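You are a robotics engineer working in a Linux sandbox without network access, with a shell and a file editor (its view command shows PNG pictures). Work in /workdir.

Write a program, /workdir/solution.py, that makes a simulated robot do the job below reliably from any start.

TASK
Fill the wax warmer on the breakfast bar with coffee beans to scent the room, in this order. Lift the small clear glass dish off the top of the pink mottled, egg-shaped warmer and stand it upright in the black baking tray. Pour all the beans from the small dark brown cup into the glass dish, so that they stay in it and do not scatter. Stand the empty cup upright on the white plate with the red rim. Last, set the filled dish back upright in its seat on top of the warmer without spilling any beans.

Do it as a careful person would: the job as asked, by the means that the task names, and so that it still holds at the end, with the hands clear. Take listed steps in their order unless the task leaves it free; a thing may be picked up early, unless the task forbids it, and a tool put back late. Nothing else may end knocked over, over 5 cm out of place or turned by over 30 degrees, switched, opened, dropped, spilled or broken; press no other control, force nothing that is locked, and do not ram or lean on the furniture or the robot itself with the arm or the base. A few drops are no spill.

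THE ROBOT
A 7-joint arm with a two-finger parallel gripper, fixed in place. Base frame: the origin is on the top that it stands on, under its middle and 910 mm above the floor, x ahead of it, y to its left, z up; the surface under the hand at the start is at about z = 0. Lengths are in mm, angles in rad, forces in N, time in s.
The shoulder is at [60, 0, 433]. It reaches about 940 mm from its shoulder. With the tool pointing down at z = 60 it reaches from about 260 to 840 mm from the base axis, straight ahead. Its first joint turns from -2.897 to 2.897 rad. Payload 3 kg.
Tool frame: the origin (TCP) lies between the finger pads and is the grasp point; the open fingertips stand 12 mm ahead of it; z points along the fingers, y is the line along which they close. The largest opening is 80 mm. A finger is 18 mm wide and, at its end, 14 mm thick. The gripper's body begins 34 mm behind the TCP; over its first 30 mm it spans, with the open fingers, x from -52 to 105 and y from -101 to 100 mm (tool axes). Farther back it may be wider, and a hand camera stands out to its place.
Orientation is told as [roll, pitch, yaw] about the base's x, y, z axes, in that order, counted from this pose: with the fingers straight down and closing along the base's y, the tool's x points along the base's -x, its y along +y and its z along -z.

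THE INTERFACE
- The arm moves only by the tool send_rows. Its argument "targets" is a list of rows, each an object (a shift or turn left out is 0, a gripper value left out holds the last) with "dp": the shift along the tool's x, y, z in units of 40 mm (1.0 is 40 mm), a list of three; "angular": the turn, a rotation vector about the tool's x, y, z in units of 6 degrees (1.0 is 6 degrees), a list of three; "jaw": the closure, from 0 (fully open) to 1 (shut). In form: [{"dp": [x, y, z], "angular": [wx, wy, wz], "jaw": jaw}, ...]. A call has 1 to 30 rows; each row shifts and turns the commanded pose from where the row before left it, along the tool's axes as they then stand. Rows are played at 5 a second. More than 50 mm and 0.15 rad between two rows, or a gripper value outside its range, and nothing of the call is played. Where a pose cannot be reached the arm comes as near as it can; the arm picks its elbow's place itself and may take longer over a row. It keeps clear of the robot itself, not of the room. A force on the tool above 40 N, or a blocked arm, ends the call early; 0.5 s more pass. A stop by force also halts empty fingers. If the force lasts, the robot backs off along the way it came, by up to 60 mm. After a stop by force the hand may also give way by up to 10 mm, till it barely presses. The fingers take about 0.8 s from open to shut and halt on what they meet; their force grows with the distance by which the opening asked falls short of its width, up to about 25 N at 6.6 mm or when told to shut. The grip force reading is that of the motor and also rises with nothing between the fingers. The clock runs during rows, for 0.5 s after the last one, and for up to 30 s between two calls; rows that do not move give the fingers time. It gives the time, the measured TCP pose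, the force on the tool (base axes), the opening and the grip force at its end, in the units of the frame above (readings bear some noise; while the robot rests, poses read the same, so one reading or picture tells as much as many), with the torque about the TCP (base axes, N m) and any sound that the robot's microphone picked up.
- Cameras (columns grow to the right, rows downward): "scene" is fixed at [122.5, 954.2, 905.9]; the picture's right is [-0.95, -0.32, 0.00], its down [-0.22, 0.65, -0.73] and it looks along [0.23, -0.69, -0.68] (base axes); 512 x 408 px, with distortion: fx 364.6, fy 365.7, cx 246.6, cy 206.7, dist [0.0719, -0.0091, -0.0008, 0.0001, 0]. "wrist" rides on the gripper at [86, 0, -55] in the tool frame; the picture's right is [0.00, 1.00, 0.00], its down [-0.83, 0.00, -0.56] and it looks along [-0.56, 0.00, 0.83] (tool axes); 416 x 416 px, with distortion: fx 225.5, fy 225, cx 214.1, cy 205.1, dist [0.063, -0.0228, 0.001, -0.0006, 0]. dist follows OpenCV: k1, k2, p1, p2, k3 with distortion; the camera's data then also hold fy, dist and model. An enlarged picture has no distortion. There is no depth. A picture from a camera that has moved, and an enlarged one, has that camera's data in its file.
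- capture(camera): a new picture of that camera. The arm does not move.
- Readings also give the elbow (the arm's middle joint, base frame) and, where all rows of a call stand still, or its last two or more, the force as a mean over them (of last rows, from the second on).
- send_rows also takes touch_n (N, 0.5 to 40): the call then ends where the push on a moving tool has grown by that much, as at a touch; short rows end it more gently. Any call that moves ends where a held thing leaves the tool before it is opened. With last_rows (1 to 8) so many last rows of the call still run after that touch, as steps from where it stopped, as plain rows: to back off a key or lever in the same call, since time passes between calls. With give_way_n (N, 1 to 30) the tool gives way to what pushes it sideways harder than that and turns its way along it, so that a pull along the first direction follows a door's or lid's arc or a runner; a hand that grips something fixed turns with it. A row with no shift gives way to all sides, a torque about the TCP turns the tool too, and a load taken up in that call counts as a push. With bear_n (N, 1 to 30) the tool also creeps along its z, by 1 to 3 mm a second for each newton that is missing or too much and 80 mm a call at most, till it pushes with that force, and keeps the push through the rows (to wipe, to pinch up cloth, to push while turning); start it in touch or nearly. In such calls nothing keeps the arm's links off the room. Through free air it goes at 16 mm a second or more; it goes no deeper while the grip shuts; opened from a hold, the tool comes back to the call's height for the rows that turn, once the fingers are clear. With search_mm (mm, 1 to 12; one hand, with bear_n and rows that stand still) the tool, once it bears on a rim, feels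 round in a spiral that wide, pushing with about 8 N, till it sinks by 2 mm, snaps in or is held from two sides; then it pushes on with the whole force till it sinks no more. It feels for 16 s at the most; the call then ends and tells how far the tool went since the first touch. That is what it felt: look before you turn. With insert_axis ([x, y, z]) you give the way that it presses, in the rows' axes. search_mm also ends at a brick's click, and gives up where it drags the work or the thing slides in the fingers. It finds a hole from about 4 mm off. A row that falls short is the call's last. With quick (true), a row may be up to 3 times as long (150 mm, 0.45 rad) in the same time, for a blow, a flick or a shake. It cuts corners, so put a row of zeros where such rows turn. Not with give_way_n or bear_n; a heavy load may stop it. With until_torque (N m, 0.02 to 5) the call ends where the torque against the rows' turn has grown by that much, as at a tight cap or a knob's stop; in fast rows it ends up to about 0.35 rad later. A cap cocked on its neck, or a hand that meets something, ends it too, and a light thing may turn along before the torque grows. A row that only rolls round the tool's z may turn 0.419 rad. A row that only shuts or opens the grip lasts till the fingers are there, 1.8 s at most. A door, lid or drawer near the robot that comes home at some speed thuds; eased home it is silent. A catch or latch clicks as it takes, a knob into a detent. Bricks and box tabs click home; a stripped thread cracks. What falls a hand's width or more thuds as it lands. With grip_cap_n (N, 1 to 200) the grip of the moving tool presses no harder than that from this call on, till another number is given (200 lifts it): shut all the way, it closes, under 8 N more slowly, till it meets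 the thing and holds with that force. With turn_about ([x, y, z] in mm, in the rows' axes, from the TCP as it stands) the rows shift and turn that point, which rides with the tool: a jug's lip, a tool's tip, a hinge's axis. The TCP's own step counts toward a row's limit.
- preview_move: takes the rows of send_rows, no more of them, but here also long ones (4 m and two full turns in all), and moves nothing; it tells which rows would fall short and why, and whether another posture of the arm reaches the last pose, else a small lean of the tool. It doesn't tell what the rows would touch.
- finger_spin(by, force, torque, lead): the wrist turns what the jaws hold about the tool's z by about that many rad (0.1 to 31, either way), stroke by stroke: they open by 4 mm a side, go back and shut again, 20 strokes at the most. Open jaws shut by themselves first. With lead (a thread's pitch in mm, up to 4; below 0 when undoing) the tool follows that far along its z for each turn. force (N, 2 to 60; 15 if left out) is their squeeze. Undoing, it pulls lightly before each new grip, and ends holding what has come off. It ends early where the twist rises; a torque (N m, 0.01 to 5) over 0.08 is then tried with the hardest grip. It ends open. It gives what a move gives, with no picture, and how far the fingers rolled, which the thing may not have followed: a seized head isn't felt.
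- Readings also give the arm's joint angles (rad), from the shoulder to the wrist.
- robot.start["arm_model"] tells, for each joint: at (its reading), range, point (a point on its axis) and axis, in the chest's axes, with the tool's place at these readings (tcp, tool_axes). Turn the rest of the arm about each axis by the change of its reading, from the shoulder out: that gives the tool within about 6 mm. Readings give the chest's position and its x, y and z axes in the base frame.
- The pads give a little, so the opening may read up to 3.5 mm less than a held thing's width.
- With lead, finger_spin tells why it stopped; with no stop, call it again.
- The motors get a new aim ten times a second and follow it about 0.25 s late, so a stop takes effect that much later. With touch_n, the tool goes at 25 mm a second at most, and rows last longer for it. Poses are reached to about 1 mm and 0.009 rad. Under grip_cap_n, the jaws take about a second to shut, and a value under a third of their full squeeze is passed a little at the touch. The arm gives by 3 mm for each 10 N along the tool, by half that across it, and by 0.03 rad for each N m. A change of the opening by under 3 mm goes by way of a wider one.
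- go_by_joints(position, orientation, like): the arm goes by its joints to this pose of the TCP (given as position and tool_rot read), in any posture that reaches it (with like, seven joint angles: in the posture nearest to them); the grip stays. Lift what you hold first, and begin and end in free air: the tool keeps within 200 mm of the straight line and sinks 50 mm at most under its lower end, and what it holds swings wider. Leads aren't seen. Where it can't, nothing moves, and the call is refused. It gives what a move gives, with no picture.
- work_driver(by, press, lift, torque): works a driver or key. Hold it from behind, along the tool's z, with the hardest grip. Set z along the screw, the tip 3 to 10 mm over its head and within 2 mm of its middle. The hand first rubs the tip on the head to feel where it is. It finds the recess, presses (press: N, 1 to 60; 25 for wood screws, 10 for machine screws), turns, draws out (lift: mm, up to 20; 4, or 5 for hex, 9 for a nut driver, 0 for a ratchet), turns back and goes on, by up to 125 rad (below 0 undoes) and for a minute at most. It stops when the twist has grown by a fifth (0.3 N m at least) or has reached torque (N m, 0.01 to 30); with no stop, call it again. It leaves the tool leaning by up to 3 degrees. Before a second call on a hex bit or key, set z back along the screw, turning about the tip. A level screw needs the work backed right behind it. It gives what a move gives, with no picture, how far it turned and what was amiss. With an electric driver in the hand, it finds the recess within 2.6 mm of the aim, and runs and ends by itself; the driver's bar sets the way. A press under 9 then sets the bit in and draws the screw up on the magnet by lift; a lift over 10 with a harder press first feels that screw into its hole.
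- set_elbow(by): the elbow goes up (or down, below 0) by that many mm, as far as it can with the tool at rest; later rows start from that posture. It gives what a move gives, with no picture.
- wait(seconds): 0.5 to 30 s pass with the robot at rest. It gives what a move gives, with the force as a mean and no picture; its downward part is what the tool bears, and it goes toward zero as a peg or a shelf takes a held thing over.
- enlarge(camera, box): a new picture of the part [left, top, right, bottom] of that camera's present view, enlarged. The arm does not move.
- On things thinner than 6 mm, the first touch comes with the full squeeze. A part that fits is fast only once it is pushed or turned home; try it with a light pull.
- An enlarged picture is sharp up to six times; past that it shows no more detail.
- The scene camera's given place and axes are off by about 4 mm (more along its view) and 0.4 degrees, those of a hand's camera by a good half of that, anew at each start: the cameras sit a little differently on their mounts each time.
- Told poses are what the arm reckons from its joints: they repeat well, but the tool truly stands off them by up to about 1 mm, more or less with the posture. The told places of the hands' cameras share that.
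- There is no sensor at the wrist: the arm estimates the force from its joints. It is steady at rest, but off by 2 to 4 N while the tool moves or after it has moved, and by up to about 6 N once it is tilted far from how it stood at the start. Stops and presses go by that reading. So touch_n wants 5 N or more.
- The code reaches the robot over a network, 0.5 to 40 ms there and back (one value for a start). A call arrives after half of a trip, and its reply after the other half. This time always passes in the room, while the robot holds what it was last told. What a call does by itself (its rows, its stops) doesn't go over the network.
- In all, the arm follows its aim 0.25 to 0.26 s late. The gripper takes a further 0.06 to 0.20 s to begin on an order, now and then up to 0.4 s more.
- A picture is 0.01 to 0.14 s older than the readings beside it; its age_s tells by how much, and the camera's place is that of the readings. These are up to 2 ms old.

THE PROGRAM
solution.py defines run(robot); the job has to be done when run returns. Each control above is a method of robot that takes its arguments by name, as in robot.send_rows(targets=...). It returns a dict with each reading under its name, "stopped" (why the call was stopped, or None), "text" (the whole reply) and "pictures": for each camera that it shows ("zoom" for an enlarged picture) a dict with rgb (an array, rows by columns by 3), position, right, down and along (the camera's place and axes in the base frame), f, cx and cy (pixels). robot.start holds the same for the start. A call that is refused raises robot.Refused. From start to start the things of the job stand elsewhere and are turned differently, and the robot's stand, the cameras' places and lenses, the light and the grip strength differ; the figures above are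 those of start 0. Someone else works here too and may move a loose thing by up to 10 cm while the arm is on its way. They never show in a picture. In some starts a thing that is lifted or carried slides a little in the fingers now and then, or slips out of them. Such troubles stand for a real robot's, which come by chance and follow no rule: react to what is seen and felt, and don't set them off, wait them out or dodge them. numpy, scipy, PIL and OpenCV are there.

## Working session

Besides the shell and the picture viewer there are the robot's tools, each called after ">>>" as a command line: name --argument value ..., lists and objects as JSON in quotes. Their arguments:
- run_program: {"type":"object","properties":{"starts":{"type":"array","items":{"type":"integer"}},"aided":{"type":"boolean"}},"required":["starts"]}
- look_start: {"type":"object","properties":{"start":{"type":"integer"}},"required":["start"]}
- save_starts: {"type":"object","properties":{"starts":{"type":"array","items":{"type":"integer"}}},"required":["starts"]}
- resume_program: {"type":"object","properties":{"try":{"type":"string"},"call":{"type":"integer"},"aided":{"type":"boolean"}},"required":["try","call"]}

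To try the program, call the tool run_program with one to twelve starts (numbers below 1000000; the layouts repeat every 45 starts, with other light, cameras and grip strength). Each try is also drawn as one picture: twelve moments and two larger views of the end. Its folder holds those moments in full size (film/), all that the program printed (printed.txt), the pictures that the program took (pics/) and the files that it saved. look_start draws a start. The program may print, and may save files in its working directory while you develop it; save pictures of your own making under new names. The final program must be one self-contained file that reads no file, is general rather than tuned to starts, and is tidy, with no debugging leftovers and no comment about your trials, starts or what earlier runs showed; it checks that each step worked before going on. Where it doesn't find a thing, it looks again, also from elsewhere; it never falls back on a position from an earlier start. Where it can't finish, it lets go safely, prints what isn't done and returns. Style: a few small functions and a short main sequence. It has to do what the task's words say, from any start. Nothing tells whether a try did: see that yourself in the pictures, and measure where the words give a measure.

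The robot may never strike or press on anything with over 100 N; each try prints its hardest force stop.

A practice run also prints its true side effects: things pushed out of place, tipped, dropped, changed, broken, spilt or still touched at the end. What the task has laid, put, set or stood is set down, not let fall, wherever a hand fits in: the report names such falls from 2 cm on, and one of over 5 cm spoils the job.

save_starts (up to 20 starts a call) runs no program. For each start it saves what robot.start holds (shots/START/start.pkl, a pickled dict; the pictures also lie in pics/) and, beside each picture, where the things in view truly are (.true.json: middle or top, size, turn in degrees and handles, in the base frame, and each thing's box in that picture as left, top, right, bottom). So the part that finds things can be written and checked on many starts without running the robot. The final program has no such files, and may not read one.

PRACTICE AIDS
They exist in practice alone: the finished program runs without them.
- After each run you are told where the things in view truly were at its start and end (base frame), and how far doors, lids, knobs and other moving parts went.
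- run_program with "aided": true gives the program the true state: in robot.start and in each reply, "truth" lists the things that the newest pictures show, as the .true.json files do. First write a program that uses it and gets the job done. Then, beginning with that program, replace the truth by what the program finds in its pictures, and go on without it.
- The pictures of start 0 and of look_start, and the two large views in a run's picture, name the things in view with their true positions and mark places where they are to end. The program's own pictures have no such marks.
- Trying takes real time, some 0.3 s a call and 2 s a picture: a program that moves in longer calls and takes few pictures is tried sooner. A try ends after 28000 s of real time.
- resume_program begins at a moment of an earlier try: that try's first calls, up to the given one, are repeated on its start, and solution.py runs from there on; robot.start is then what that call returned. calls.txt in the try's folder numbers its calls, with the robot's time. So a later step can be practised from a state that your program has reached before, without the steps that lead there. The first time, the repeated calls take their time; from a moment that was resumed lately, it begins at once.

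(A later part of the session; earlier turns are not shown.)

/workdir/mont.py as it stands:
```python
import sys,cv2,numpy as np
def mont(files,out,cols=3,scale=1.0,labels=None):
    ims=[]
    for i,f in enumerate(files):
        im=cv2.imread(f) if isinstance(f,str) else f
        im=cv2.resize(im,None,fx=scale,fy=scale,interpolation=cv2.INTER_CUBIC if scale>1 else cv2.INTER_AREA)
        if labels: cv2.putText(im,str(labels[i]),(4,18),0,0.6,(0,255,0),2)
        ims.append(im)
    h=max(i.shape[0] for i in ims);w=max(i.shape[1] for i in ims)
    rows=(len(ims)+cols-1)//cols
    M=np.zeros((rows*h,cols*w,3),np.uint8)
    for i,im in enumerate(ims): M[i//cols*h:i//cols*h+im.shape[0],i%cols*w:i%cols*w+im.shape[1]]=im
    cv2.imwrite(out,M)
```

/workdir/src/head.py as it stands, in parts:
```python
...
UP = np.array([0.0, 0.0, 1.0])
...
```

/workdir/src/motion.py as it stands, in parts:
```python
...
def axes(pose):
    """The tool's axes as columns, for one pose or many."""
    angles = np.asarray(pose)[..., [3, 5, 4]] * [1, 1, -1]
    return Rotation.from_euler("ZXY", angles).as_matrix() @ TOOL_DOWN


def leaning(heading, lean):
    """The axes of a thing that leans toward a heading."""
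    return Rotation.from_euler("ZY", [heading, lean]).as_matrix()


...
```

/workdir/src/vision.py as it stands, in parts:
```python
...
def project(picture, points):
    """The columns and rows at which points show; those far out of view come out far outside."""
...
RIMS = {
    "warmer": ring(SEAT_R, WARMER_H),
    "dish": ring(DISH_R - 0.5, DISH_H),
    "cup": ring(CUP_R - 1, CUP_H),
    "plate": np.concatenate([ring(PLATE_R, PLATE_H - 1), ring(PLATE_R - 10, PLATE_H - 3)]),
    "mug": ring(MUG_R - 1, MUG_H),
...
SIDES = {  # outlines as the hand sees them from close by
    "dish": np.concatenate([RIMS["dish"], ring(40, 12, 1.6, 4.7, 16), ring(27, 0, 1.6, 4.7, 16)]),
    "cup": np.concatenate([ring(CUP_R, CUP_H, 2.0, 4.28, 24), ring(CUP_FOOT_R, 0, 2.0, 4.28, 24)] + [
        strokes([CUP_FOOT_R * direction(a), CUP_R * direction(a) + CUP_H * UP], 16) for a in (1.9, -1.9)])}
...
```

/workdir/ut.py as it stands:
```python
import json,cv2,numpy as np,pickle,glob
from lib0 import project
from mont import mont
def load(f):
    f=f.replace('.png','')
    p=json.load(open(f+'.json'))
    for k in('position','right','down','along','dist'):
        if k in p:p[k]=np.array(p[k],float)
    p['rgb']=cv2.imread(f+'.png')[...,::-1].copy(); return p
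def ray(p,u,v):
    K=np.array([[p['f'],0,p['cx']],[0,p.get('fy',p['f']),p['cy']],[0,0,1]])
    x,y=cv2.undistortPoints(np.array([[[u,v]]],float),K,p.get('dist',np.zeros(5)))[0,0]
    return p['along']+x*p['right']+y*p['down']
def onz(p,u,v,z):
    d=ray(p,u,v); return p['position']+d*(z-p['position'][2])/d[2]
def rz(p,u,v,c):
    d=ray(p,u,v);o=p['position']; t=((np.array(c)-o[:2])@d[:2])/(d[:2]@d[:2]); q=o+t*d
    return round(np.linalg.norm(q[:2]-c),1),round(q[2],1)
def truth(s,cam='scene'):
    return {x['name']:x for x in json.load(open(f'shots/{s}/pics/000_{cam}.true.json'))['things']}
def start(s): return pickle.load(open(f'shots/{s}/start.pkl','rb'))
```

```bash
cd /workdir; cat > dv.py <<'E'
exec(''.join(open(f'src/{n}.py').read() for n in('head','motion','vision','arm','job')))
from ut import load,mont,truth,start
import json,glob
def shot(run,n):
    L={l['n']:l for l in json.load(open(f'runs/{run}/log.json'))};l=L[n]
    p=load(sorted(glob.glob(f'runs/{run}/pics/*.png'))[2:][list(L).index(n)]);l['pose']=np.array(l['pose'])
    if p['rgb'].shape[0]==416: p['position']=p['position']+axes(l['pose'])@l['err']
    return p,l
def shots(pat):
    for d in sorted(glob.glob(f'runs/{pat}')):
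        F=sorted(glob.glob(d+'/pics/*.png'))[2:]
        for l,f in zip(json.load(open(d+'/log.json')),F):
            l['run']=d[5:];l['file']=f;l['pose']=np.array(l['pose']);yield l
def pic(l):
    p=load(l['file'])
    if p['rgb'].shape[0]==416: p['position']=p['position']+axes(l['pose'])@l['err']
    return p
def foot(l,n): return np.array(l['truth'][n]['centre'])-UP*{'dish':20,'cup':37.5,'warmer':83,'plate':12,'tray':13}[n]
def draw(p,outs,k=1.5):
    im=cv2.resize(p['rgb'][...,::-1],None,fx=k,fy=k,interpolation=cv2.INTER_CUBIC);im=(255*(im/255)**.7).astype(np.uint8)
    for o,col in outs:
        u,v=project(p,o[:,0])
        for a,b in zip(u,v): cv2.circle(im,(int((a+.5)*k),int((b+.5)*k)),1,col,-1)
    return im
E
cat > t.py <<'E'
from dv import *
ims=[]
for r,n,k in[(0,31,'dish'),(0,41,'dish'),(0,110,'dish'),(2,118,'dish'),(0,156,'dish'),(2,67,'cup')]:
    p,l=shot(f'008_start{r}',n)
    ims.append(draw(p,[(SIDES[k]@leaning(l['pose'][3],0).T+foot(l,k),(0,255,0)),(RIMS['warmer']+foot(l,'warmer'),(255,100,0))]))
mont(ims,'v/a.png',3)
E
python3 t.py
```

```text
(no output)
```

View /workdir/v/a.png

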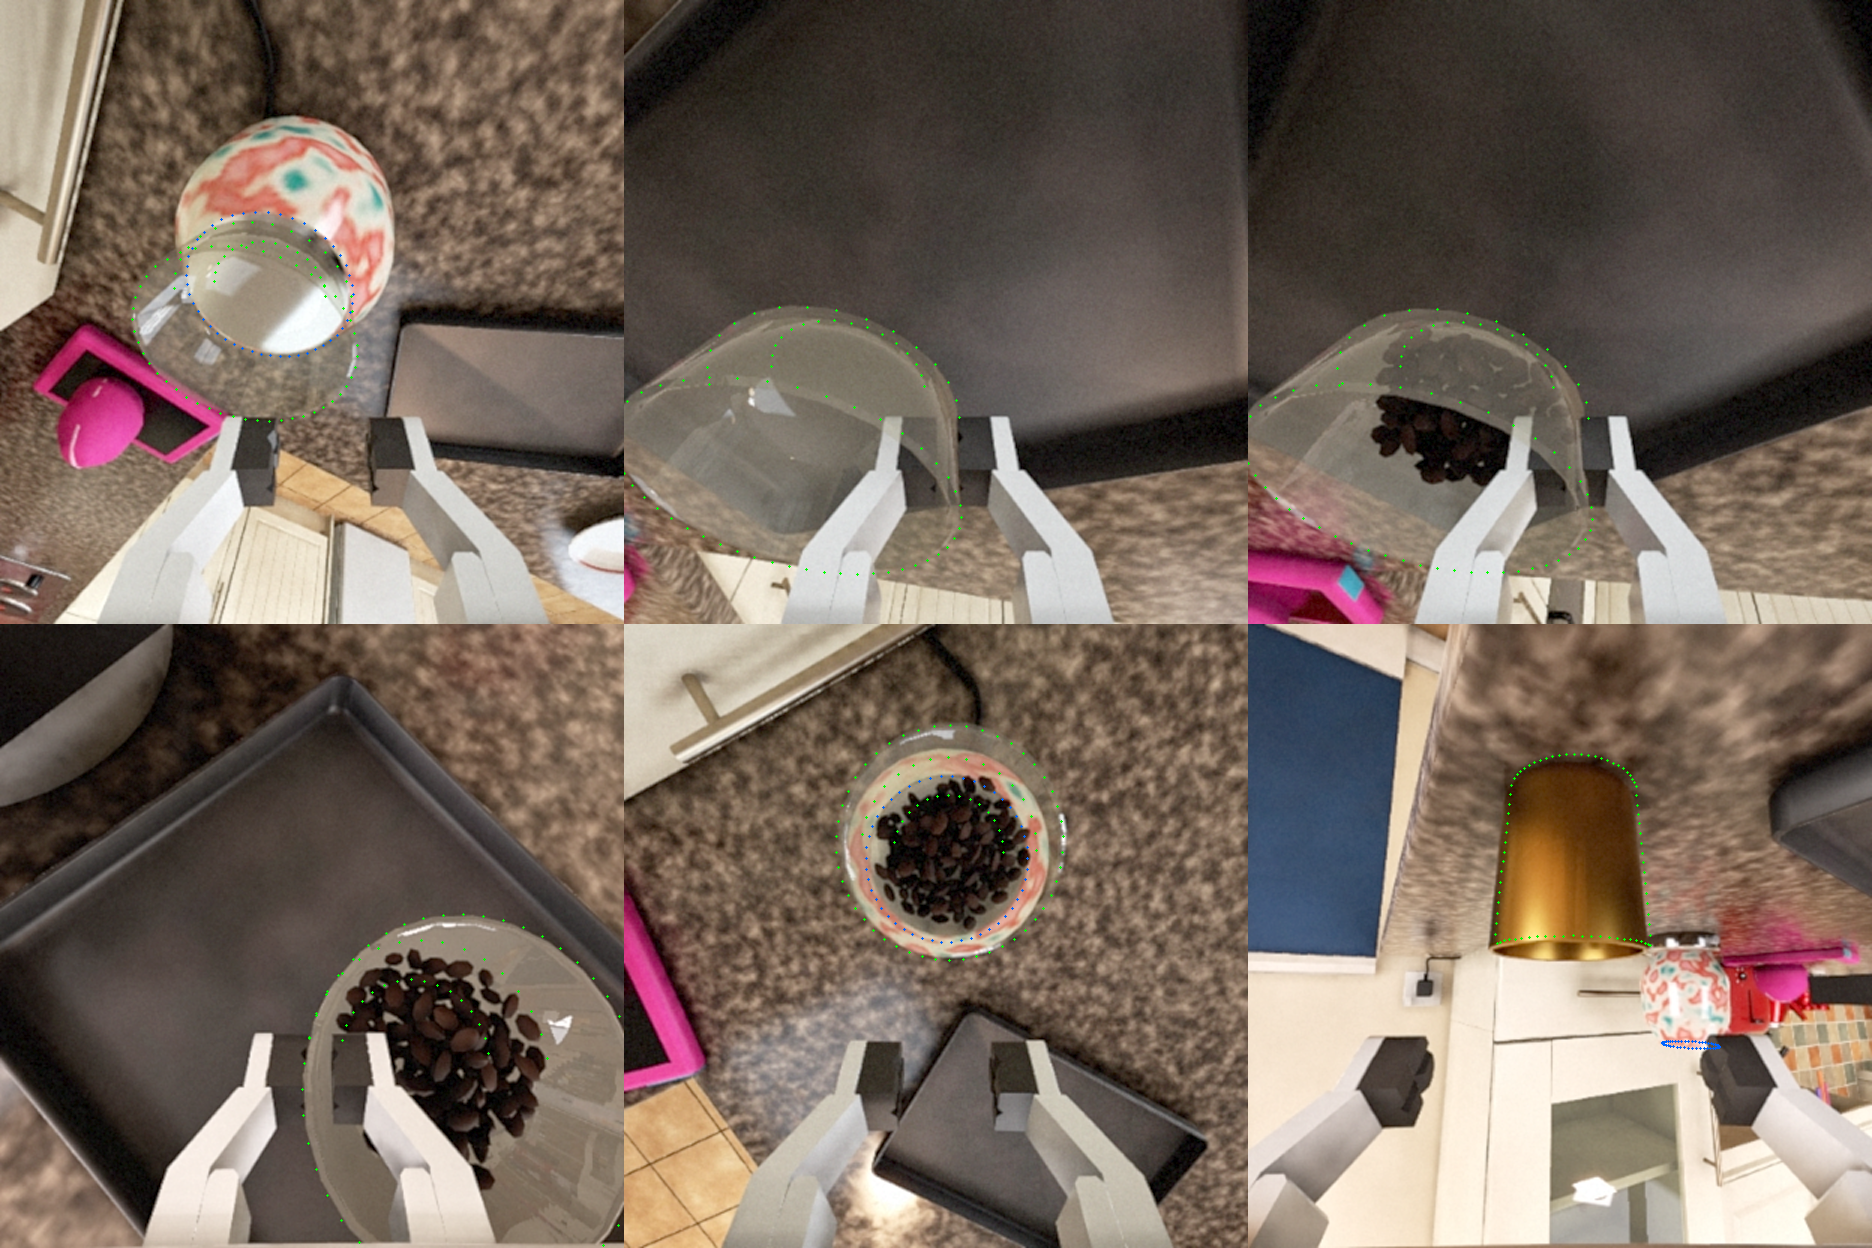

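```bash
cd /workdir && cat mk.sh && wc -l src/*.py && cat src/head.py src/motion.py
```

```text
cat src/head.py src/motion.py src/vision.py src/arm.py src/job.py > solution.py
[ "$1" = d ] && cat src/debug.py >> solution.py
python3 -m py_compile solution.py; wc -l solution.py; date
   95 src/aided1.py
  117 src/arm.py
   51 src/debug.py
   24 src/gather.py
   44 src/head.py
  254 src/job.py
  141 src/motion.py
  163 src/vision.py
  889 total
"""Fill the wax warmer's glass dish with the coffee beans from the brown cup.

Lengths are in mm and angles in rad, in the robot's base frame. A thing's place is its foot,
the middle of its underside. A pose is [x, y, z, heading, tilt, roll]: the fingers lean by tilt
from straight down toward the heading, hand camera underneath, and roll about the heading.
A grip is the pose of the hand on an upright thing that stands at the origin.
"""
import cv2
import numpy as np
from scipy.spatial.transform import Rotation

UP = np.array([0.0, 0.0, 1.0])

# Radii and heights of the things.
WARMER_R, WARMER_H, SEAT_R = 70, 165, 40
DISH_R, DISH_H = 43, 40
CUP_R, CUP_H, CUP_FOOT_R = 35, 75, 30.5
PLATE_R, PLATE_H, PLATE_FLOOR = 95, 24, 9
TRAY_HALF, TRAY_H, TRAY_FLOOR = np.array([150, 110]), 25, 4
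MUG_R, MUG_H = 39, 92
FLOORS = {"tray": TRAY_FLOOR, "plate": PLATE_FLOOR, "warmer": WARMER_H}

# The robot: its shoulder, its stand, and balls (x, y, z, radius in the tool frame) that cover its hand.
SHOULDER = np.array([60.0, 0.0, 433.0])
STAND, STAND_HALF, STAND_H = np.array([-22, 47]), np.array([175, 175]), 100
TOOL_DOWN = np.diag([-1.0, 1.0, -1.0])
HAND_CAMERA = np.array([86, 0, -55])
HAND = [(0, y, z, r) for y in (-80, -40, 0, 40, 80) for z, r in ((-58, 26), (-110, 36))] + [
    (92, 0, -70, 19), (60, 0, -84, 12), (-40, 0, -61, 16), (-40, 0, -76, 16),
    (0, 0, -150, 48), (0, 0, -200, 52), (0, 0, -250, 52)]
FINGERS = [(0, y, -5, 18) for y in (-45, -15, 15, 45)]

# The dish is wider than the jaws, so its flared wall is pinched. The cup is held from
# behind and above, so that it pours away from the hand with its lip low over the dish.
DISH_GRIPS = [np.array([0, side * 40.5, DISH_H - 11, 0, tilt, -side * 0.105])
              for side in (1, -1) for tilt in np.radians([-45, -30, -15, 0, 12, 22])]
CUP_GRIP = np.array([-2, 0, CUP_H - 11, 0, np.radians(45), 0])
OPENING = {"dish": 26, "cup": 80}
HEADINGS = np.radians(np.arange(-120, 226, 15))


class Failed(Exception):
    """A step of the job did not work."""


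# ---------------------------------------------------------------- poses and routes

def direction(heading):
    return np.array([np.cos(heading), np.sin(heading), 0.0])


def bearing(point):
    return np.arctan2(point[1] - SHOULDER[1], point[0] - SHOULDER[0])


def at_height(point, z):
    return np.array([point[0], point[1], z], float)


def shifted(pose, shift):
    return np.r_[pose[:3] + shift, pose[3:]]


def raised_to(pose, z):
    return shifted(pose, UP * max(0.0, z - pose[2]))


def axes(pose):
    """The tool's axes as columns, for one pose or many."""
    angles = np.asarray(pose)[..., [3, 5, 4]] * [1, 1, -1]
    return Rotation.from_euler("ZXY", angles).as_matrix() @ TOOL_DOWN


def leaning(heading, lean):
    """The axes of a thing that leans toward a heading."""
    return Rotation.from_euler("ZY", [heading, lean]).as_matrix()


def grip_pose(grip, place, heading, lean=0.0, point=(0, 0, 0)):
    """The pose in which the gripped thing has its foot, or another point of it, at the place."""
    return np.r_[place + leaning(heading, lean) @ (grip[:3] - point), heading, grip[4] - lean, grip[5]]


def view_pose(point, angles, ahead, distance):
    """The pose in which the hand camera sees the point at a distance, by an angle ahead of the tool's axis."""
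    pose = np.r_[point, angles]
    return shifted(pose, -axes(pose) @ (HAND_CAMERA + distance * np.array([-np.sin(ahead), 0, np.cos(ahead)])))


def between(a, b, shares):
    """Poses on the way from a to b; the way curves round the robot's column."""
    ends = np.array([np.r_[np.hypot(*(p[:2] - SHOULDER[:2])), bearing(p), p[2:]] for p in (a, b)])
    way = ends[0] + np.outer(shares, ends[1] - ends[0])
    way[:, :2] = SHOULDER[:2] + way[:, :1] * np.c_[np.cos(way[:, 1]), np.sin(way[:, 1])]
    return way


def eased(a, b, step, turn):
    """Poses from a to b that start and end gently, at most step and turn apart."""
    way = between(a, b, np.linspace(0, 1, 9))
    length = 8 * np.linalg.norm(np.diff(way[:, :3], axis=0), axis=1).max()
    count = int(np.ceil(1.6 * max(length / step, np.abs(b - a)[3:].sum() / turn, 0.5)))
    return between(a, b, 0.5 - 0.5 * np.cos(np.pi * np.arange(1, count + 1) / count))


def rows_along(poses):
    frames = axes(poses)
    shifts = np.einsum("nji,nj->ni", frames[:-1], np.diff(np.array(poses)[:, :3], axis=0))
    turns = Rotation.from_matrix(frames[:-1].transpose(0, 2, 1) @ frames[1:]).as_rotvec(degrees=True)
    return [{"dp": (s / 40).tolist(), "angular": (t / 6).tolist()} for s, t in zip(shifts, turns)]


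# ---------------------------------------------------------------- the arm's model

TOUCHING = 10  # the cost of a route on which the arm would touch something


def forward(model, joints):
    """For many postures: a point on each joint's axis, the axes, the TCP and the tool's axes."""
    turn, shift = np.tile(np.eye(3), (len(joints), 1, 1)), np.tile(UP * SHOULDER[2], (len(joints), 1))
    points, spins = [], []
    for point, axis, angle in zip(np.array(model["point"]), np.array(model["axis"]), (joints - model["at"]).T):
        points.append(turn @ point + shift)
        spins.append(turn @ axis)
        turn = turn @ Rotation.from_rotvec(np.outer(angle, axis)).as_matrix()
        shift = points[-1] - turn @ point
    tool = turn @ np.array(model["tool_axes"]).T
    return np.stack(points, 1), np.stack(spins, 1), turn @ model["tcp"] + shift, tool


def follow(model, joints, poses):
    """The postures nearest to the given ones that reach the poses, and by how much they miss."""
    goal, (low, high) = axes(poses), np.array(model["range"]).T
    for _ in range(6):
        points, spins, tcp, tool = forward(model, joints)
        miss = np.c_[poses[:, :3] - tcp, 300 * Rotation.from_matrix(goal @ tool.transpose(0, 2, 1)).as_rotvec()]
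        effect = np.concatenate([np.cross(spins, tcp[:, None] - points), 300 * spins], 2)
        step = effect @ np.linalg.solve(effect.transpose(0, 2, 1) @ effect + 400 * np.eye(6), miss[..., None])
        joints = np.clip(joints + step[..., 0] / np.maximum(1, np.abs(step).max(1) / 0.3), low, high)
    return joints, np.linalg.norm(miss, axis=1)


def block(centre, height, radius=0, half=(0, 0), yaw=0.0, berth=40):
    """An upright obstacle with a rounded rectangular outline, and the berth to give it."""
    return np.r_[centre[:2], height, radius, half, yaw, berth]


def room_left(balls, radii, blocks):
    """For each set of balls, the least gap to any block, as a share of that block's berth."""
    x, y, height, radius, half_x, half_y, yaw, berth = np.array(blocks).T
    dx, dy = balls[..., 0, None] - x, balls[..., 1, None] - y
    aside = np.hypot(np.maximum(np.abs(dx * np.cos(yaw) + dy * np.sin(yaw)) - half_x, 0),
                     np.maximum(np.abs(dy * np.cos(yaw) - dx * np.sin(yaw)) - half_y, 0)) - radius
    above = balls[..., 2, None] - height
    gap = np.where((aside > 0) & (above > 0), np.hypot(aside, above), np.maximum(aside, above))
    return ((gap - radii[:, None]) / berth).min((1, 2))


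def strain(model, joints, balls, blocks):
    """How bad each posture is: near an obstacle, a joint's end or full stretch."""
    points, _, tcp, tool = forward(model, joints)
    hand = tcp[:, None] + balls[:, :3] @ tool.transpose(0, 2, 1)
    forearm = np.linspace(points[:, 5], points[:, 3], 5, axis=1)
    room = room_left(np.concatenate([hand, forearm], 1), np.r_[balls[:, 3], [70] * 5], blocks)
    low, high = np.array(model["range"]).T
    spare = np.minimum(joints - low, high - joints).min(1)
    stretch = np.linalg.norm(points[:, 5] - SHOULDER, axis=1)
    return (TOUCHING * np.maximum(1 - room, 0) ** 2 + 3 * np.maximum(1 - spare / 0.5, 0) ** 2
            + 2 * np.maximum((stretch - 680) / 40, 0) ** 2)


def route_costs(model, joints, routes, legs):
    """Rates equally long routes on the arm's model; legs gives the balls and blocks that count on each leg."""
    joints, worst, travel = np.tile(joints, (len(routes), 1)), 0, 0
    for leg, (balls, blocks) in enumerate(legs):
        change = np.abs(routes[:, leg + 1] - routes[:, leg]).max(0)
        count = int(np.ceil(max(change[:3].max() / 40, change[3:].max() / 0.25, 1)))
        ways = np.array([between(r[leg], r[leg + 1], np.arange(1, count + 1) / count) for r in routes])
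        for poses in ways.transpose(1, 0, 2):
            before, (joints, miss) = joints, follow(model, joints, poses)
            now = strain(model, joints, np.array(balls, float), blocks) + 2 * miss
            worst = np.maximum(worst, now) if leg else now
            travel = travel + np.linalg.norm(joints - before, axis=1) * (0.03 + 0.1 * np.minimum(now, 2))
    return worst + travel
```

```bash
cd /workdir && cat src/vision.py
```

```text
# ---------------------------------------------------------------- outlines in pictures

def project(picture, points):
    """The columns and rows at which points show; those far out of view come out far outside."""
    ray = (points - picture["position"]) @ np.array([picture["right"], picture["down"], picture["along"]]).T
    x, y = np.moveaxis(np.clip(ray[..., :2] / np.maximum(ray[..., 2:], 1e-3), -1.6, 1.6), -1, 0)
    k1, k2, p1, p2, k3 = picture.get("dist", np.zeros(5))
    r2 = x * x + y * y
    scale = 1 + r2 * (k1 + r2 * (k2 + r2 * k3)) + 2 * (p1 * y + p2 * x)
    return (picture["cx"] + picture["f"] * (x * scale + p2 * r2),
            picture["cy"] + picture.get("fy", picture["f"]) * (y * scale + p1 * r2))


def sample(picture, image, points):
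    """The image's values at a two-dimensional array of points, zero out of view."""
    columns, rows = project(picture, points)
    return cv2.remap(np.float32(image), np.float32(columns), np.float32(rows), cv2.INTER_LINEAR)


def blur(image, sigma):
    return cv2.GaussianBlur(np.float32(image), (0, 0), sigma)


def edge_field(rgb):
    """Each pixel's edge direction as a doubled angle, as long as the edge stands out from its surroundings."""
    image = np.log(blur(rgb, 0.9) + 15)
    dx, dy = cv2.Scharr(image, -1, 1, 0) / 32, cv2.Scharr(image, -1, 0, 1) / 32
    field = blur(np.dstack([(dy * dy - dx * dx).sum(2), (-2 * dx * dy).sum(2), (dx * dx + dy * dy).sum(2)]), 0.8)
    return field[..., :2] / (field[..., 2] + 0.7 * blur(field[..., 2], 4) + 2e-4)[..., None]


def strokes(corners, per_side=1):
    """A line through the corners, as short strokes with two ends each."""
    corners = np.array(corners, float)
    points = np.linspace(corners[:-1], corners[1:], per_side + 1, axis=1)
    return np.stack([points[:, :-1], points[:, 1:]], 2).reshape(-1, 2, 3)


def ring(radius, z, first=0.0, last=2 * np.pi, count=48):
    return strokes([radius * direction(a) + z * UP for a in np.linspace(first, last, count + 1)])


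def fit_outline(picture, outline, origin, spans, steps, frame=np.eye(3)):
    """The shift and turn (six numbers, in the frame's axes) that lay an outline on edges, and how well."""
    field, spans, steps, best = edge_field(picture["rgb"]), np.array(spans, float), np.repeat(steps, 3), 0

    def match(moves):
        turns = frame @ Rotation.from_rotvec(moves[:, 3:]).as_matrix()
        ends = outline.reshape(-1, 3) @ turns.transpose(0, 2, 1) + (origin + moves[:, :3] @ frame.T)[:, None]
        columns, rows = project(picture, ends)
        angle = 2 * np.arctan2(rows[:, 1::2] - rows[:, ::2], columns[:, 1::2] - columns[:, ::2])
        found = sample(picture, field, (ends[:, ::2] + ends[:, 1::2]) / 2)
        return (found[..., 0] * np.cos(angle) + found[..., 1] * np.sin(angle)).mean(1)

    for _ in range(4):
        counts = np.ceil(spans / steps)
        moves = best + steps * np.stack(np.meshgrid(*[np.arange(-n, n + 1) for n in counts]), -1).reshape(-1, 6)
        scores = np.concatenate([match(part) for part in np.array_split(moves, len(moves) // 1000 + 1)])
        best, spans, steps = moves[scores.argmax()], steps * (spans > 0), steps / 2
    return best, scores.max()


def hand_camera_error(picture, pose):
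    """How far the hand camera sits from its told place (tool axes), from where the open fingers show."""
    finger = np.concatenate([strokes([(8.8, 48, 9), (8.8, 48, -6.5)], 12),
                             strokes([(8.8, 47, -6.5), (-8.8, 47, -6.5), (-10, 56.5, -22)], 10),
                             strokes([(8.8, 42, 9), (8.8, 53, 9), (8.8, 53, -6.5)], 6)])
    both = np.concatenate([finger, finger * [1, -1, 1]])
    move, _ = fit_outline(picture, both, pose[:3], [9, 9, 9, 0, 0, 0], [0.8, 1], axes(pose))
    return -move[:3]


# ---------------------------------------------------------------- finding the things

CLEARLY = 0.25  # the least score of an outline that is really there
CELL = 4
GRID = np.stack(np.mgrid[-340:1100:CELL, -1040:1040:CELL, 0:1], -1)[:, :, 0].astype(float)
RIMS = {
    "warmer": ring(SEAT_R, WARMER_H),
    "dish": ring(DISH_R - 0.5, DISH_H),
    "cup": ring(CUP_R - 1, CUP_H),
    "plate": np.concatenate([ring(PLATE_R, PLATE_H - 1), ring(PLATE_R - 10, PLATE_H - 3)]),
    "mug": ring(MUG_R - 1, MUG_H),
    "tray": strokes([(*(TRAY_HALF - 3) * c, TRAY_H) for c in ((1, 1), (-1, 1), (-1, -1), (1, -1), (1, 1))], 16)}
SIDES = {  # outlines as the hand sees them from close by
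    "dish": np.concatenate([RIMS["dish"], ring(40, 12, 1.6, 4.7, 16), ring(27, 0, 1.6, 4.7, 16)]),
    "cup": np.concatenate([ring(CUP_R, CUP_H, 2.0, 4.28, 24), ring(CUP_FOOT_R, 0, 2.0, 4.28, 24)] + [
        strokes([CUP_FOOT_R * direction(a), CUP_R * direction(a) + CUP_H * UP], 16) for a in (1.9, -1.9)])}


def around(image, inner, outer):
    """The mean of a top view over a ring about each of its cells."""
    reach = np.hypot(*np.mgrid[-outer:outer + 1:CELL, -outer:outer + 1:CELL])
    kernel = np.float32((reach >= inner) & (reach <= outer))
    return cv2.filter2D(np.float32(image), -1, kernel / kernel.sum())


def likeness(name, picture):
    """For each cell of GRID, how much the colours there look like the thing, from 0 to about 1."""
    height = {"warmer": 85, "cup": CUP_H, "plate": PLATE_H - 2, "tray": TRAY_H / 2, "mug": MUG_H - 20}[name]
    view = sample(picture, blur(picture["rgb"], 0.6) + 1, GRID + height * UP)
    (red, green, blue), grey = np.moveaxis(view, -1, 0), view.mean(2)
    pale = (grey > 95) & (blue > 0.62 * red) & (green > 0.8 * red)
    if name == "warmer":
        pink = (red > 80) & (red > 1.3 * green) & (green > 0.25 * red) & (np.abs(green - blue) < 0.55 * (red - green))
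        return 2 * blur((around(pink, 0, 12) > 0.05) & (around(pale, 0, 12) > 0.05) & (red > 80), 12)
    if name == "plate":
        redness = (red - green) / (red + green + 20) * (red > 90)
        return around(pale, 0, 72) ** 2 * np.clip(12 * (around(redness, 84, 92) - around(redness, 60, 76)), 0, 1)
    if name == "mug":
        spotted = around(pale & (cv2.erode(grey, np.ones((5, 5))) < 0.7 * grey), 0, 48)
        return np.clip(2.5 * spotted - 1.5 * around(pale, 84, 104), 0, 1)
    if name == "cup":
        inside, rim = around(red, 0, 24), around(red, 31, 36)
        gold = around((red > 25) & (blue < 0.5 * red) & (green > 0.4 * red), 31, 36)
        return np.clip((rim - inside) / (rim + inside + 10), 0, 1) * (0.3 + gold) * (around(grey > 0, 0, 40) > 0.99)
    smooth = blur(np.abs(grey - blur(grey, 2)), 1.5) < 0.04 * grey + 0.3
    return around(smooth & (grey > 5) & (grey < 150) & (blue > 0.52 * red) & (green < 1.1 * red), 0, 96)


def sighting(name, picture, foot, reach, step):
    """How well the thing's rim shows within reach of a foot, and at which foot and yaw."""
    spans = [reach, reach, 0, 0, 0, np.pi / 2 * (name == "tray")]
    move, score = fit_outline(picture, RIMS[name], foot, spans, [6 if name == "tray" else step, 0.06])
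    return score, foot + move[:3], move[5]


def search(name, pictures, taken):
    """The foot and yaw at which most pictures agree on the thing, away from the taken places, or None."""
    likes = np.array([cv2.dilate(likeness(name, picture), np.ones((5, 5))) for picture in pictures])
    total = blur(likes.sum(0), 2) * (np.abs(GRID[..., :2] - STAND) > STAND_HALF).any(2)
    for place in taken:
        total[np.linalg.norm(GRID[..., :2] - place[:2], axis=2) < 110] = 0
    if name == "warmer":  # its pattern tells it apart, and its seat shows only from close by
        return (GRID.reshape(-1, 3)[total.argmax()], 0.0) if total.max() > 0.9 else None
    found, most = None, 0.3
    for _ in range(3):
        cell = np.unravel_index(total.argmax(), total.shape)
        total[np.linalg.norm(GRID - GRID[cell], axis=2) < 110] = 0
        seen = [(like[cell], *sighting(name, picture, GRID[cell], 48, 2))
                for like, picture in zip(likes, pictures) if like[cell] > 0.15]
        merits = [like * score for like, score, _, _ in seen]
        for _, _, foot, yaw in seen:
            support = sum(merit * np.exp(-np.sum((other[2] - foot) ** 2) / 30 ** 2) for merit, other in zip(merits, seen))
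            if support > most:
                found, most = (foot, yaw), support
    return found


def wall_behind(warmer, pictures):
    """The cupboard behind the warmer as a block, from where its pale front meets the dark counter."""
    facings, gaps = (a.reshape(-1, 1) for a in np.meshgrid(np.arange(-1, 1, 0.04) + bearing(warmer), np.arange(120, 300, 6)))
    along, contrast = np.arange(-220, 221, 10), 0
    for picture in pictures:
        front, back = (sample(picture, picture["rgb"].mean(2) + 10, warmer + np.stack(
            [(gaps + d) * np.cos(facings) - along * np.sin(facings),
             (gaps + d) * np.sin(facings) + along * np.cos(facings), 0 * (gaps + along)], 2)) for d in (-15, 15))
        contrast = contrast + (np.clip(np.log((back + 1) / (front + 1)), -1, 1) * (front * back > 0)).mean(1)
    facing, gap = facings[contrast.argmax(), 0], gaps[contrast.argmax(), 0]
    handles, depth = 40, 200
    return block(warmer + (gap - handles + depth) * direction(facing), 2000, half=(depth, 300), yaw=facing)
```

```bash
cd /workdir && cat src/arm.py src/job.py
```

```text
# ---------------------------------------------------------------- the robot and the counter

class Arm:
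    """The robot, with its pose and with the thing that it holds and the grip on it."""

    def __init__(self, robot):
        self.robot, self.held, self.grip = robot, None, None
        self._note(robot.start, np.zeros(6))
        self.camera_error = hand_camera_error(robot.start["pictures"]["wrist"], self.pose)

    def _note(self, reply, aim):
        angles = Rotation.from_euler("xyz", reply["tool_rot"]).as_euler("ZXY")[[0, 2, 1]] * [1, -1, 1]
        angles += 2 * np.pi * np.round((aim[3:] - angles) / (2 * np.pi))
        self.reading, self.pose = reply, np.r_[reply["position"], angles]

    def picture(self, camera="wrist"):
        picture = self.robot.capture(camera=camera)["pictures"][camera]
        error = axes(self.pose) @ self.camera_error if camera == "wrist" else 0
        return dict(picture, position=picture["position"] + error)

    def jaws(self, opening):
        """Opens or shuts the fingers and gives the width that they reach."""
        self._note(self.robot.send_rows(targets=[{"jaw": 1 - opening / 80}]), self.pose)
        return self.reading["gripper_width"]

    def play(self, poses, **options):
        """Moves through poses, one a row, and tells why the arm stopped early, if it did."""
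        for first in range(0, len(poses), 30):
            part = poses[first:first + 30]
            self._note(self.robot.send_rows(targets=rows_along([self.pose, *part]), **options), part[len(part) // 2])
            if self.held and self.reading["gripper_width"] < 1:
                lost, self.held = self.held, None
                raise Failed(f"the {lost} slipped out of the fingers")
            if self.reading["stopped"]:
                return self.reading["stopped"]
        return None

    def go(self, *route, step=45, **options):
        """Moves from pose to pose, by at most step mm a row."""
        for pose in route:
            if np.abs((pose - self.pose) * [1, 1, 1, 80, 80, 80]).max() > 1:
                stopped = self.play(eased(self.pose, pose, step, 0.13), **options)
                if stopped or np.linalg.norm(self.pose[:3] - pose[:3]) > 8:
                    raise Failed(f"the hand did not get through ({stopped or 'out of reach'})")

    def check_grip(self, picture):
        """Measures how the held thing now sits in the fingers."""
        frame = leaning(self.pose[3], self.grip[4] - self.pose[4])
        move, score = fit_outline(picture, SIDES[self.held] - self.grip[:3], self.pose[:3],
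                                  [12, 0, 15, 0, 0.3, 0], [1.5, 0.03], frame)
        if score > CLEARLY:
            self.grip = shifted(self.grip, -leaning(0, -move[4]) @ move[:3]) + [0, 0, 0, 0, move[4], 0]

    def reaches(self, route):
        shares = np.linspace(0, 1, 30 // len(route) + 1)[1:]
        poses = np.concatenate([[self.pose]] + [between(a, b, shares) for a, b in zip([self.pose, *route], route)])
        return "would fall short" not in self.robot.preview_move(targets=rows_along(poses))["text"]

    def load(self):
        """Balls that cover the fingers and what they hold."""
        if not self.held:
            return FINGERS
        centres = [20 * direction(a) + z * UP for a in np.arange(4) * np.pi / 2 for z in (20, self.grip[2] - 8)]
        return FINGERS + [(*(centre - self.grip[:3]) @ axes(self.grip), 23) for centre in centres]

    def begin(self, routes, counter, close_to=None, dislikes=0):
        """Picks the safest of the routes, travels to its first pose and gives its index."""
        heights = (0, 150, 270, 380)
        whole = np.array([[self.pose, raised_to(self.pose, z), raised_to(route[0], z), *route]
                          for z in heights for route in routes])
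        legs = ([(HAND + self.load(), counter.blocks(self.held))] * 3
                + [(HAND, counter.blocks(self.held, close_to))] * (len(routes[0]) - 1))
        costs = route_costs(self.robot.start["arm_model"], self.reading["joint angles"], whole, legs)
        for index in np.argsort((costs.reshape(len(heights), -1) + dislikes).ravel())[:24]:
            if costs[index] < TOUCHING and self.reaches(whole[index, 1:]):
                self.go(*whole[index, 1:4])
                return index % len(routes)
        raise Failed("the arm has no clear way")


class Counter:
    """Where the things were last seen."""

    def __init__(self):
        self.feet, self.yaws, self.wall = {}, {}, None

    def place_on(self, support):
        return at_height(self.feet[support], FLOORS[support])

    def stands_on(self, foot, support, margin=0):
        offset = (foot - self.feet[support]) @ leaning(self.yaws[support], 0)
        if support == "tray":
            return (np.abs(offset[:2]) < TRAY_HALF - margin).all()
        return np.hypot(*offset[:2]) < {"warmer": SEAT_R, "plate": PLATE_R}[support] - margin

    def update(self, name, picture, reach=130):
        """Looks for a thing's rim near its last place; tells how far it has moved, or None if it does not show."""
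        last = self.feet[name]
        step = np.linalg.norm(picture["position"] - last - RIMS[name][0, 0, 2] * UP) / picture["f"] * 2.5
        near, far = (sighting(name, picture, last, span, step) for span in (12, reach))
        score, foot, yaw = far if far[0] > max(near[0], CLEARLY) + 0.08 else near
        if score < CLEARLY:
            return None
        self.feet[name], self.yaws[name] = foot, yaw
        return np.linalg.norm(foot - last)

    def blocks(self, *without):
        sizes = {"warmer": (WARMER_H - 10, WARMER_R, 20), "dish": (DISH_H, DISH_R, 15), "cup": (CUP_H, CUP_R, 30),
                 "plate": (PLATE_H, PLATE_R, 10), "mug": (MUG_H, 2 * MUG_R, 25), "tray": (TRAY_H, 0, 8)}
        blocks = [block(STAND, 0, 5000, berth=15), block(STAND, STAND_H, half=STAND_HALF, berth=20),
                  block(SHOULDER, 480, 85, berth=25)] + ([] if self.wall is None else [self.wall])
        for name in self.feet.keys() - without:
            (height, radius, berth), foot = sizes[name], self.feet[name]
            blocks.append(block(foot, foot[2] + height, radius, TRAY_HALF * (name == "tray"), self.yaws[name], berth))
        return blocks


# ---------------------------------------------------------------- looking

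VIEW_DISTANCE = {"warmer": 175, "dish": 120, "cup": 170, "plate": 300, "tray": 330}


def survey(arm, counter, names=("warmer", "plate", "tray", "cup", "mug")):
    """Searches the whole counter for things, with the fixed camera and from high above."""
    pictures, missing = [], list(names)
    for bearings, height in (((-1.1, 0, 1.1), 500), ((1.7, 0.55, -0.55, -1.7), 420)):
        pictures.append(arm.picture("scene"))
        for angle in bearings:
            arm.begin([[np.r_[at_height(SHOULDER + out * direction(angle), height), angle, -0.15, 0]]
                       for out in (350, 300)], counter)
            pictures.append(arm.picture())
        pictures.append(arm.picture("scene"))
        for name in list(missing):
            taken = [foot for other, foot in counter.feet.items() if other != name] if name == "mug" else []
            if found := search(name, pictures, taken):
                counter.feet[name], counter.yaws[name] = found
                missing.remove(name)
        if set(missing) <= {"mug"}:
            counter.wall = wall_behind(counter.feet["warmer"], pictures)
            return
    raise Failed(f"not found: {', '.join(missing)}")


def look_down_on(arm, counter, name, farther=1):
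    """Brings the hand camera over a thing's last place and tells how far it has moved, or None."""
    rim = counter.feet[name] + RIMS[name][0, 0, 2] * UP
    angles = [(bearing(rim) + heading, tilt, 0) for heading in HEADINGS for tilt in (-0.75, -0.38, 0, 0.3)]
    arm.begin([[view_pose(rim, a, 0.38, farther * VIEW_DISTANCE[name])] for a in angles], counter,
              dislikes=[2 * abs(a[1] + 0.38) for a in angles])
    return counter.update(name, arm.picture(), 130 * farther)


def locate(arm, counter, name):
    """Finds a thing exactly; where it is not at its last place, looks from higher up and then everywhere."""
    for _ in range(4):
        moved = look_down_on(arm, counter, name)
        if moved is not None and moved < 20:
            return
        if moved is None and look_down_on(arm, counter, name, farther=2) is None:
            survey(arm, counter, ["tray" if name == "dish" else name])
            if name == "dish":
                counter.feet["dish"] = counter.place_on("tray")
    raise Failed(f"the {name} is not to be seen standing upright")


def find_things(arm, counter):
    survey(arm, counter)
    counter.feet["dish"], counter.yaws["dish"] = counter.place_on("warmer"), 0.0
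    locate(arm, counter, "warmer")
    counter.feet["dish"] = counter.place_on("warmer")


def seen_ahead(arm, counter, name):
    """Whether the thing stands just ahead of the open fingers; its place is then corrected."""
    frame = leaning(arm.pose[3], 0)
    move, score = fit_outline(arm.picture(), SIDES[name], counter.feet[name], [16, 16, 0, 0, 0, 0], [1, 1], frame)
    if score < CLEARLY or np.abs(move).max() > 12:
        return False
    counter.feet[name] = counter.feet[name] + frame @ move[:3]
    return True


# ---------------------------------------------------------------- handling

def backed_off(name, pose):
    """The pose from which the fingers close in on a thing, and to which they leave it."""
    return shifted(pose, 55 * UP - 55 * direction(pose[3]) * (name == "cup"))


def let_go(arm, name):
    arm.held = None
    arm.jaws(OPENING[name])
    arm.go(backed_off(name, arm.pose), step=15)


def reach_for(arm, counter, name, support):
    """Brings the open fingers near a thing, for a grip that also suits the support, and gives that grip."""
    grips = DISH_GRIPS if name == "dish" else [CUP_GRIP]
    choices = [(grip, heading) for grip in grips for heading in HEADINGS]
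    for _ in range(3):
        locate(arm, counter, name)
        foot, goal, routes = counter.feet[name], counter.place_on(support), []
        for grip, heading in choices:
            pose = grip_pose(grip, foot, bearing(foot) + heading)
            end = grip_pose(grip, goal, bearing(goal) + heading)
            onward = [raised_to(pose, 240), raised_to(end, 240), end] if name == "dish" else []
            routes.append([backed_off(name, pose), pose, *onward])
        arm.jaws(OPENING[name])
        index = arm.begin(routes, counter, name, [abs(grip[4]) for grip, _ in choices])
        if seen_ahead(arm, counter, name):
            return choices[index][0]
    raise Failed(f"the {name} is not where it was seen")


def pick_up(arm, counter, name, support):
    grip = reach_for(arm, counter, name, support)
    arm.go(grip_pose(grip, counter.feet[name], arm.pose[3]), step=8, touch_n=9)
    least, most = {"dish": (1.5, 11), "cup": (62, 77)}[name]
    if not least < arm.jaws(0) < most:
        let_go(arm, name)
        raise Failed(f"the fingers missed the {name}")
    arm.held, arm.grip = name, grip
    arm.go(shifted(arm.pose, 38 * UP), step=10)
    arm.check_grip(arm.picture())


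def set_down(arm, counter, place):
    """Lowers the held thing onto a place below it till it is felt to stand, and lets go."""
    name, heading = arm.held, arm.pose[3]
    arm.go(grip_pose(arm.grip, place + 35 * UP, heading), step=30)
    arm.check_grip(arm.picture())
    goal = grip_pose(arm.grip, place, heading)
    arm.go(shifted(goal, 14 * UP), step=10)
    for _ in range(2):
        touched = arm.play(eased(arm.pose, shifted(goal, -8 * UP), 3, 0.1), touch_n=5.5)
        if arm.pose[2] < goal[2] + 3:
            break
    if not touched:
        arm.go(shifted(goal, 40 * UP), step=15)
        raise Failed(f"nothing bears the {name} where it is to stand")
    counter.feet[name] = place
    let_go(arm, name)


def carry_over(arm, counter, support):
    """Brings the held thing above a support, with the support in the hand camera's view."""
    ahead = {"dish": 0.24, "cup": 0.05}[arm.held]
    for farther in (1, 1, 1.4, 1):
        place = counter.place_on(support)
        ends = [grip_pose(arm.grip, place, bearing(place) + heading) for heading in HEADINGS]
        arm.begin([[view_pose(place, end[3:], ahead, farther * VIEW_DISTANCE[support]), shifted(end, 35 * UP), end]
                   for end in ends], counter)
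        picture = arm.picture()
        arm.check_grip(picture)
        moved = counter.update(support, picture)
        if moved is None:
            counter.update(support, arm.picture("scene"))
        elif moved < 20:
            return
    raise Failed(f"the {support} is not where it was seen")


def stand_on(arm, counter, name, support):
    """Stands the dish or the cup in the middle of a support and sees that it stands there."""
    if arm.held != name:
        locate(arm, counter, support)
        pick_up(arm, counter, name, support)
    carry_over(arm, counter, support)
    set_down(arm, counter, counter.place_on(support))
    locate(arm, counter, name)
    locate(arm, counter, support)
    if not counter.stands_on(counter.feet[name], support, {"tray": 55, "plate": 70, "warmer": 35}[support]):
        raise Failed(f"the {name} does not stand well on the {support}")


# ---------------------------------------------------------------- pouring

def pouring_pose(grip, dish, heading, degrees):
    """The pose that tips the cup by so many degrees with its lip low over the near half of the dish."""
    gap = np.interp(degrees, [65, 90, 114, 126], [24, 10, 8, 16])
    lip = dish + (DISH_H + gap) * UP - 18 * direction(heading)
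    return grip_pose(grip, lip, heading, np.radians(degrees), (CUP_R, 0, CUP_H))


def line_up(arm, counter):
    """Brings the cup beside the dish, tipped short of pouring, and gives a picture of the dish from there."""
    for farther in (1, 1, 2, 1, 1):
        dish, routes = counter.feet["dish"], []
        for heading in bearing(dish) + HEADINGS:
            poses = [pouring_pose(arm.grip, dish, heading, degrees) for degrees in (65, 95, 126)]
            for side in (1, -1):
                aside = 90 * direction(heading + side * np.pi / 2) + 40 * direction(heading) + 20 * UP
                routes.append([shifted(poses[0], aside + 120 * (farther - 1) * UP), *poses])
        arm.begin(routes, counter, "dish")
        picture = arm.picture()
        arm.check_grip(picture)
        moved = counter.update("dish", picture)
        if moved is not None and moved < 8 and farther == 1:
            return picture
    raise Failed("the dish is not where it was seen")


def dish_floor(picture, dish):
    """The brightness of the dish's floor, point by point."""
    points = np.stack(np.mgrid[-20:21, -20:21, 8:9], -1)[:, :, 0]
    return sample(picture, picture["rgb"].mean(2), dish + points)


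def pour(arm, counter):
    """Empties the cup into the dish and sees that the dish's floor is then dark with beans."""
    locate(arm, counter, "dish")
    pick_up(arm, counter, "cup", "plate")
    before = line_up(arm, counter)
    dish, beside = counter.feet["dish"], arm.pose

    def tip(degrees):
        if stopped := arm.play([pouring_pose(arm.grip, dish, beside[3], d) for d in degrees]):
            raise Failed(f"the cup could not be tipped ({stopped})")

    arm.go(pouring_pose(arm.grip, dish, beside[3], 65), step=25)
    tip(np.arange(65, 93, 3))
    arm.check_grip(arm.picture())
    tip(np.r_[92:100:2, 100:120, 120:127:2, [126] * 6])
    tip(np.arange(125, 64, -4))
    arm.go(beside, step=25)
    if (dish_floor(arm.picture(), dish) < 0.6 * np.median(dish_floor(before, dish))).mean() < 0.3:
        raise Failed("no beans show in the dish")


# ---------------------------------------------------------------- the job

def put_back(arm, counter):
    """Frees the hand: what it holds is stood back where it was taken from."""
    arm.go(shifted(arm.pose, 30 * UP), step=15)
    if arm.held:
        foot = counter.feet[arm.held]
        ends = [grip_pose(arm.grip, foot, bearing(foot) + heading) for heading in HEADINGS]
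        arm.begin([[shifted(end, 45 * UP), end] for end in ends], counter)
        set_down(arm, counter, foot)


def attempt(arm, counter, step, *arguments):
    """Tries a step a few times and tells whether it worked."""
    for _ in range(4):
        try:
            step(arm, counter, *arguments)
            return True
        except (Failed, arm.robot.Refused) as trouble:
            print(f"Trouble: {trouble}.")
        try:
            put_back(arm, counter)
        except (Failed, arm.robot.Refused) as trouble:
            print(f"Trouble in freeing the hand: {trouble}.")
    return False


STEPS = [("find the things", find_things),
         ("stand the dish in the tray", stand_on, "dish", "tray"),
         ("pour the beans into the dish", pour),
         ("stand the cup on the plate", stand_on, "cup", "plate"),
         ("set the dish back on the warmer", stand_on, "dish", "warmer")]


def run(robot):
    arm, counter = Arm(robot), Counter()
    for number, (_, *step) in enumerate(STEPS):
        if not attempt(arm, counter, *step):
            print("Not done: " + "; ".join(left[0] for left in STEPS[number:]) + ".")
            return
    print("Done: the filled dish sits on the warmer and the empty cup stands on the plate.")
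```

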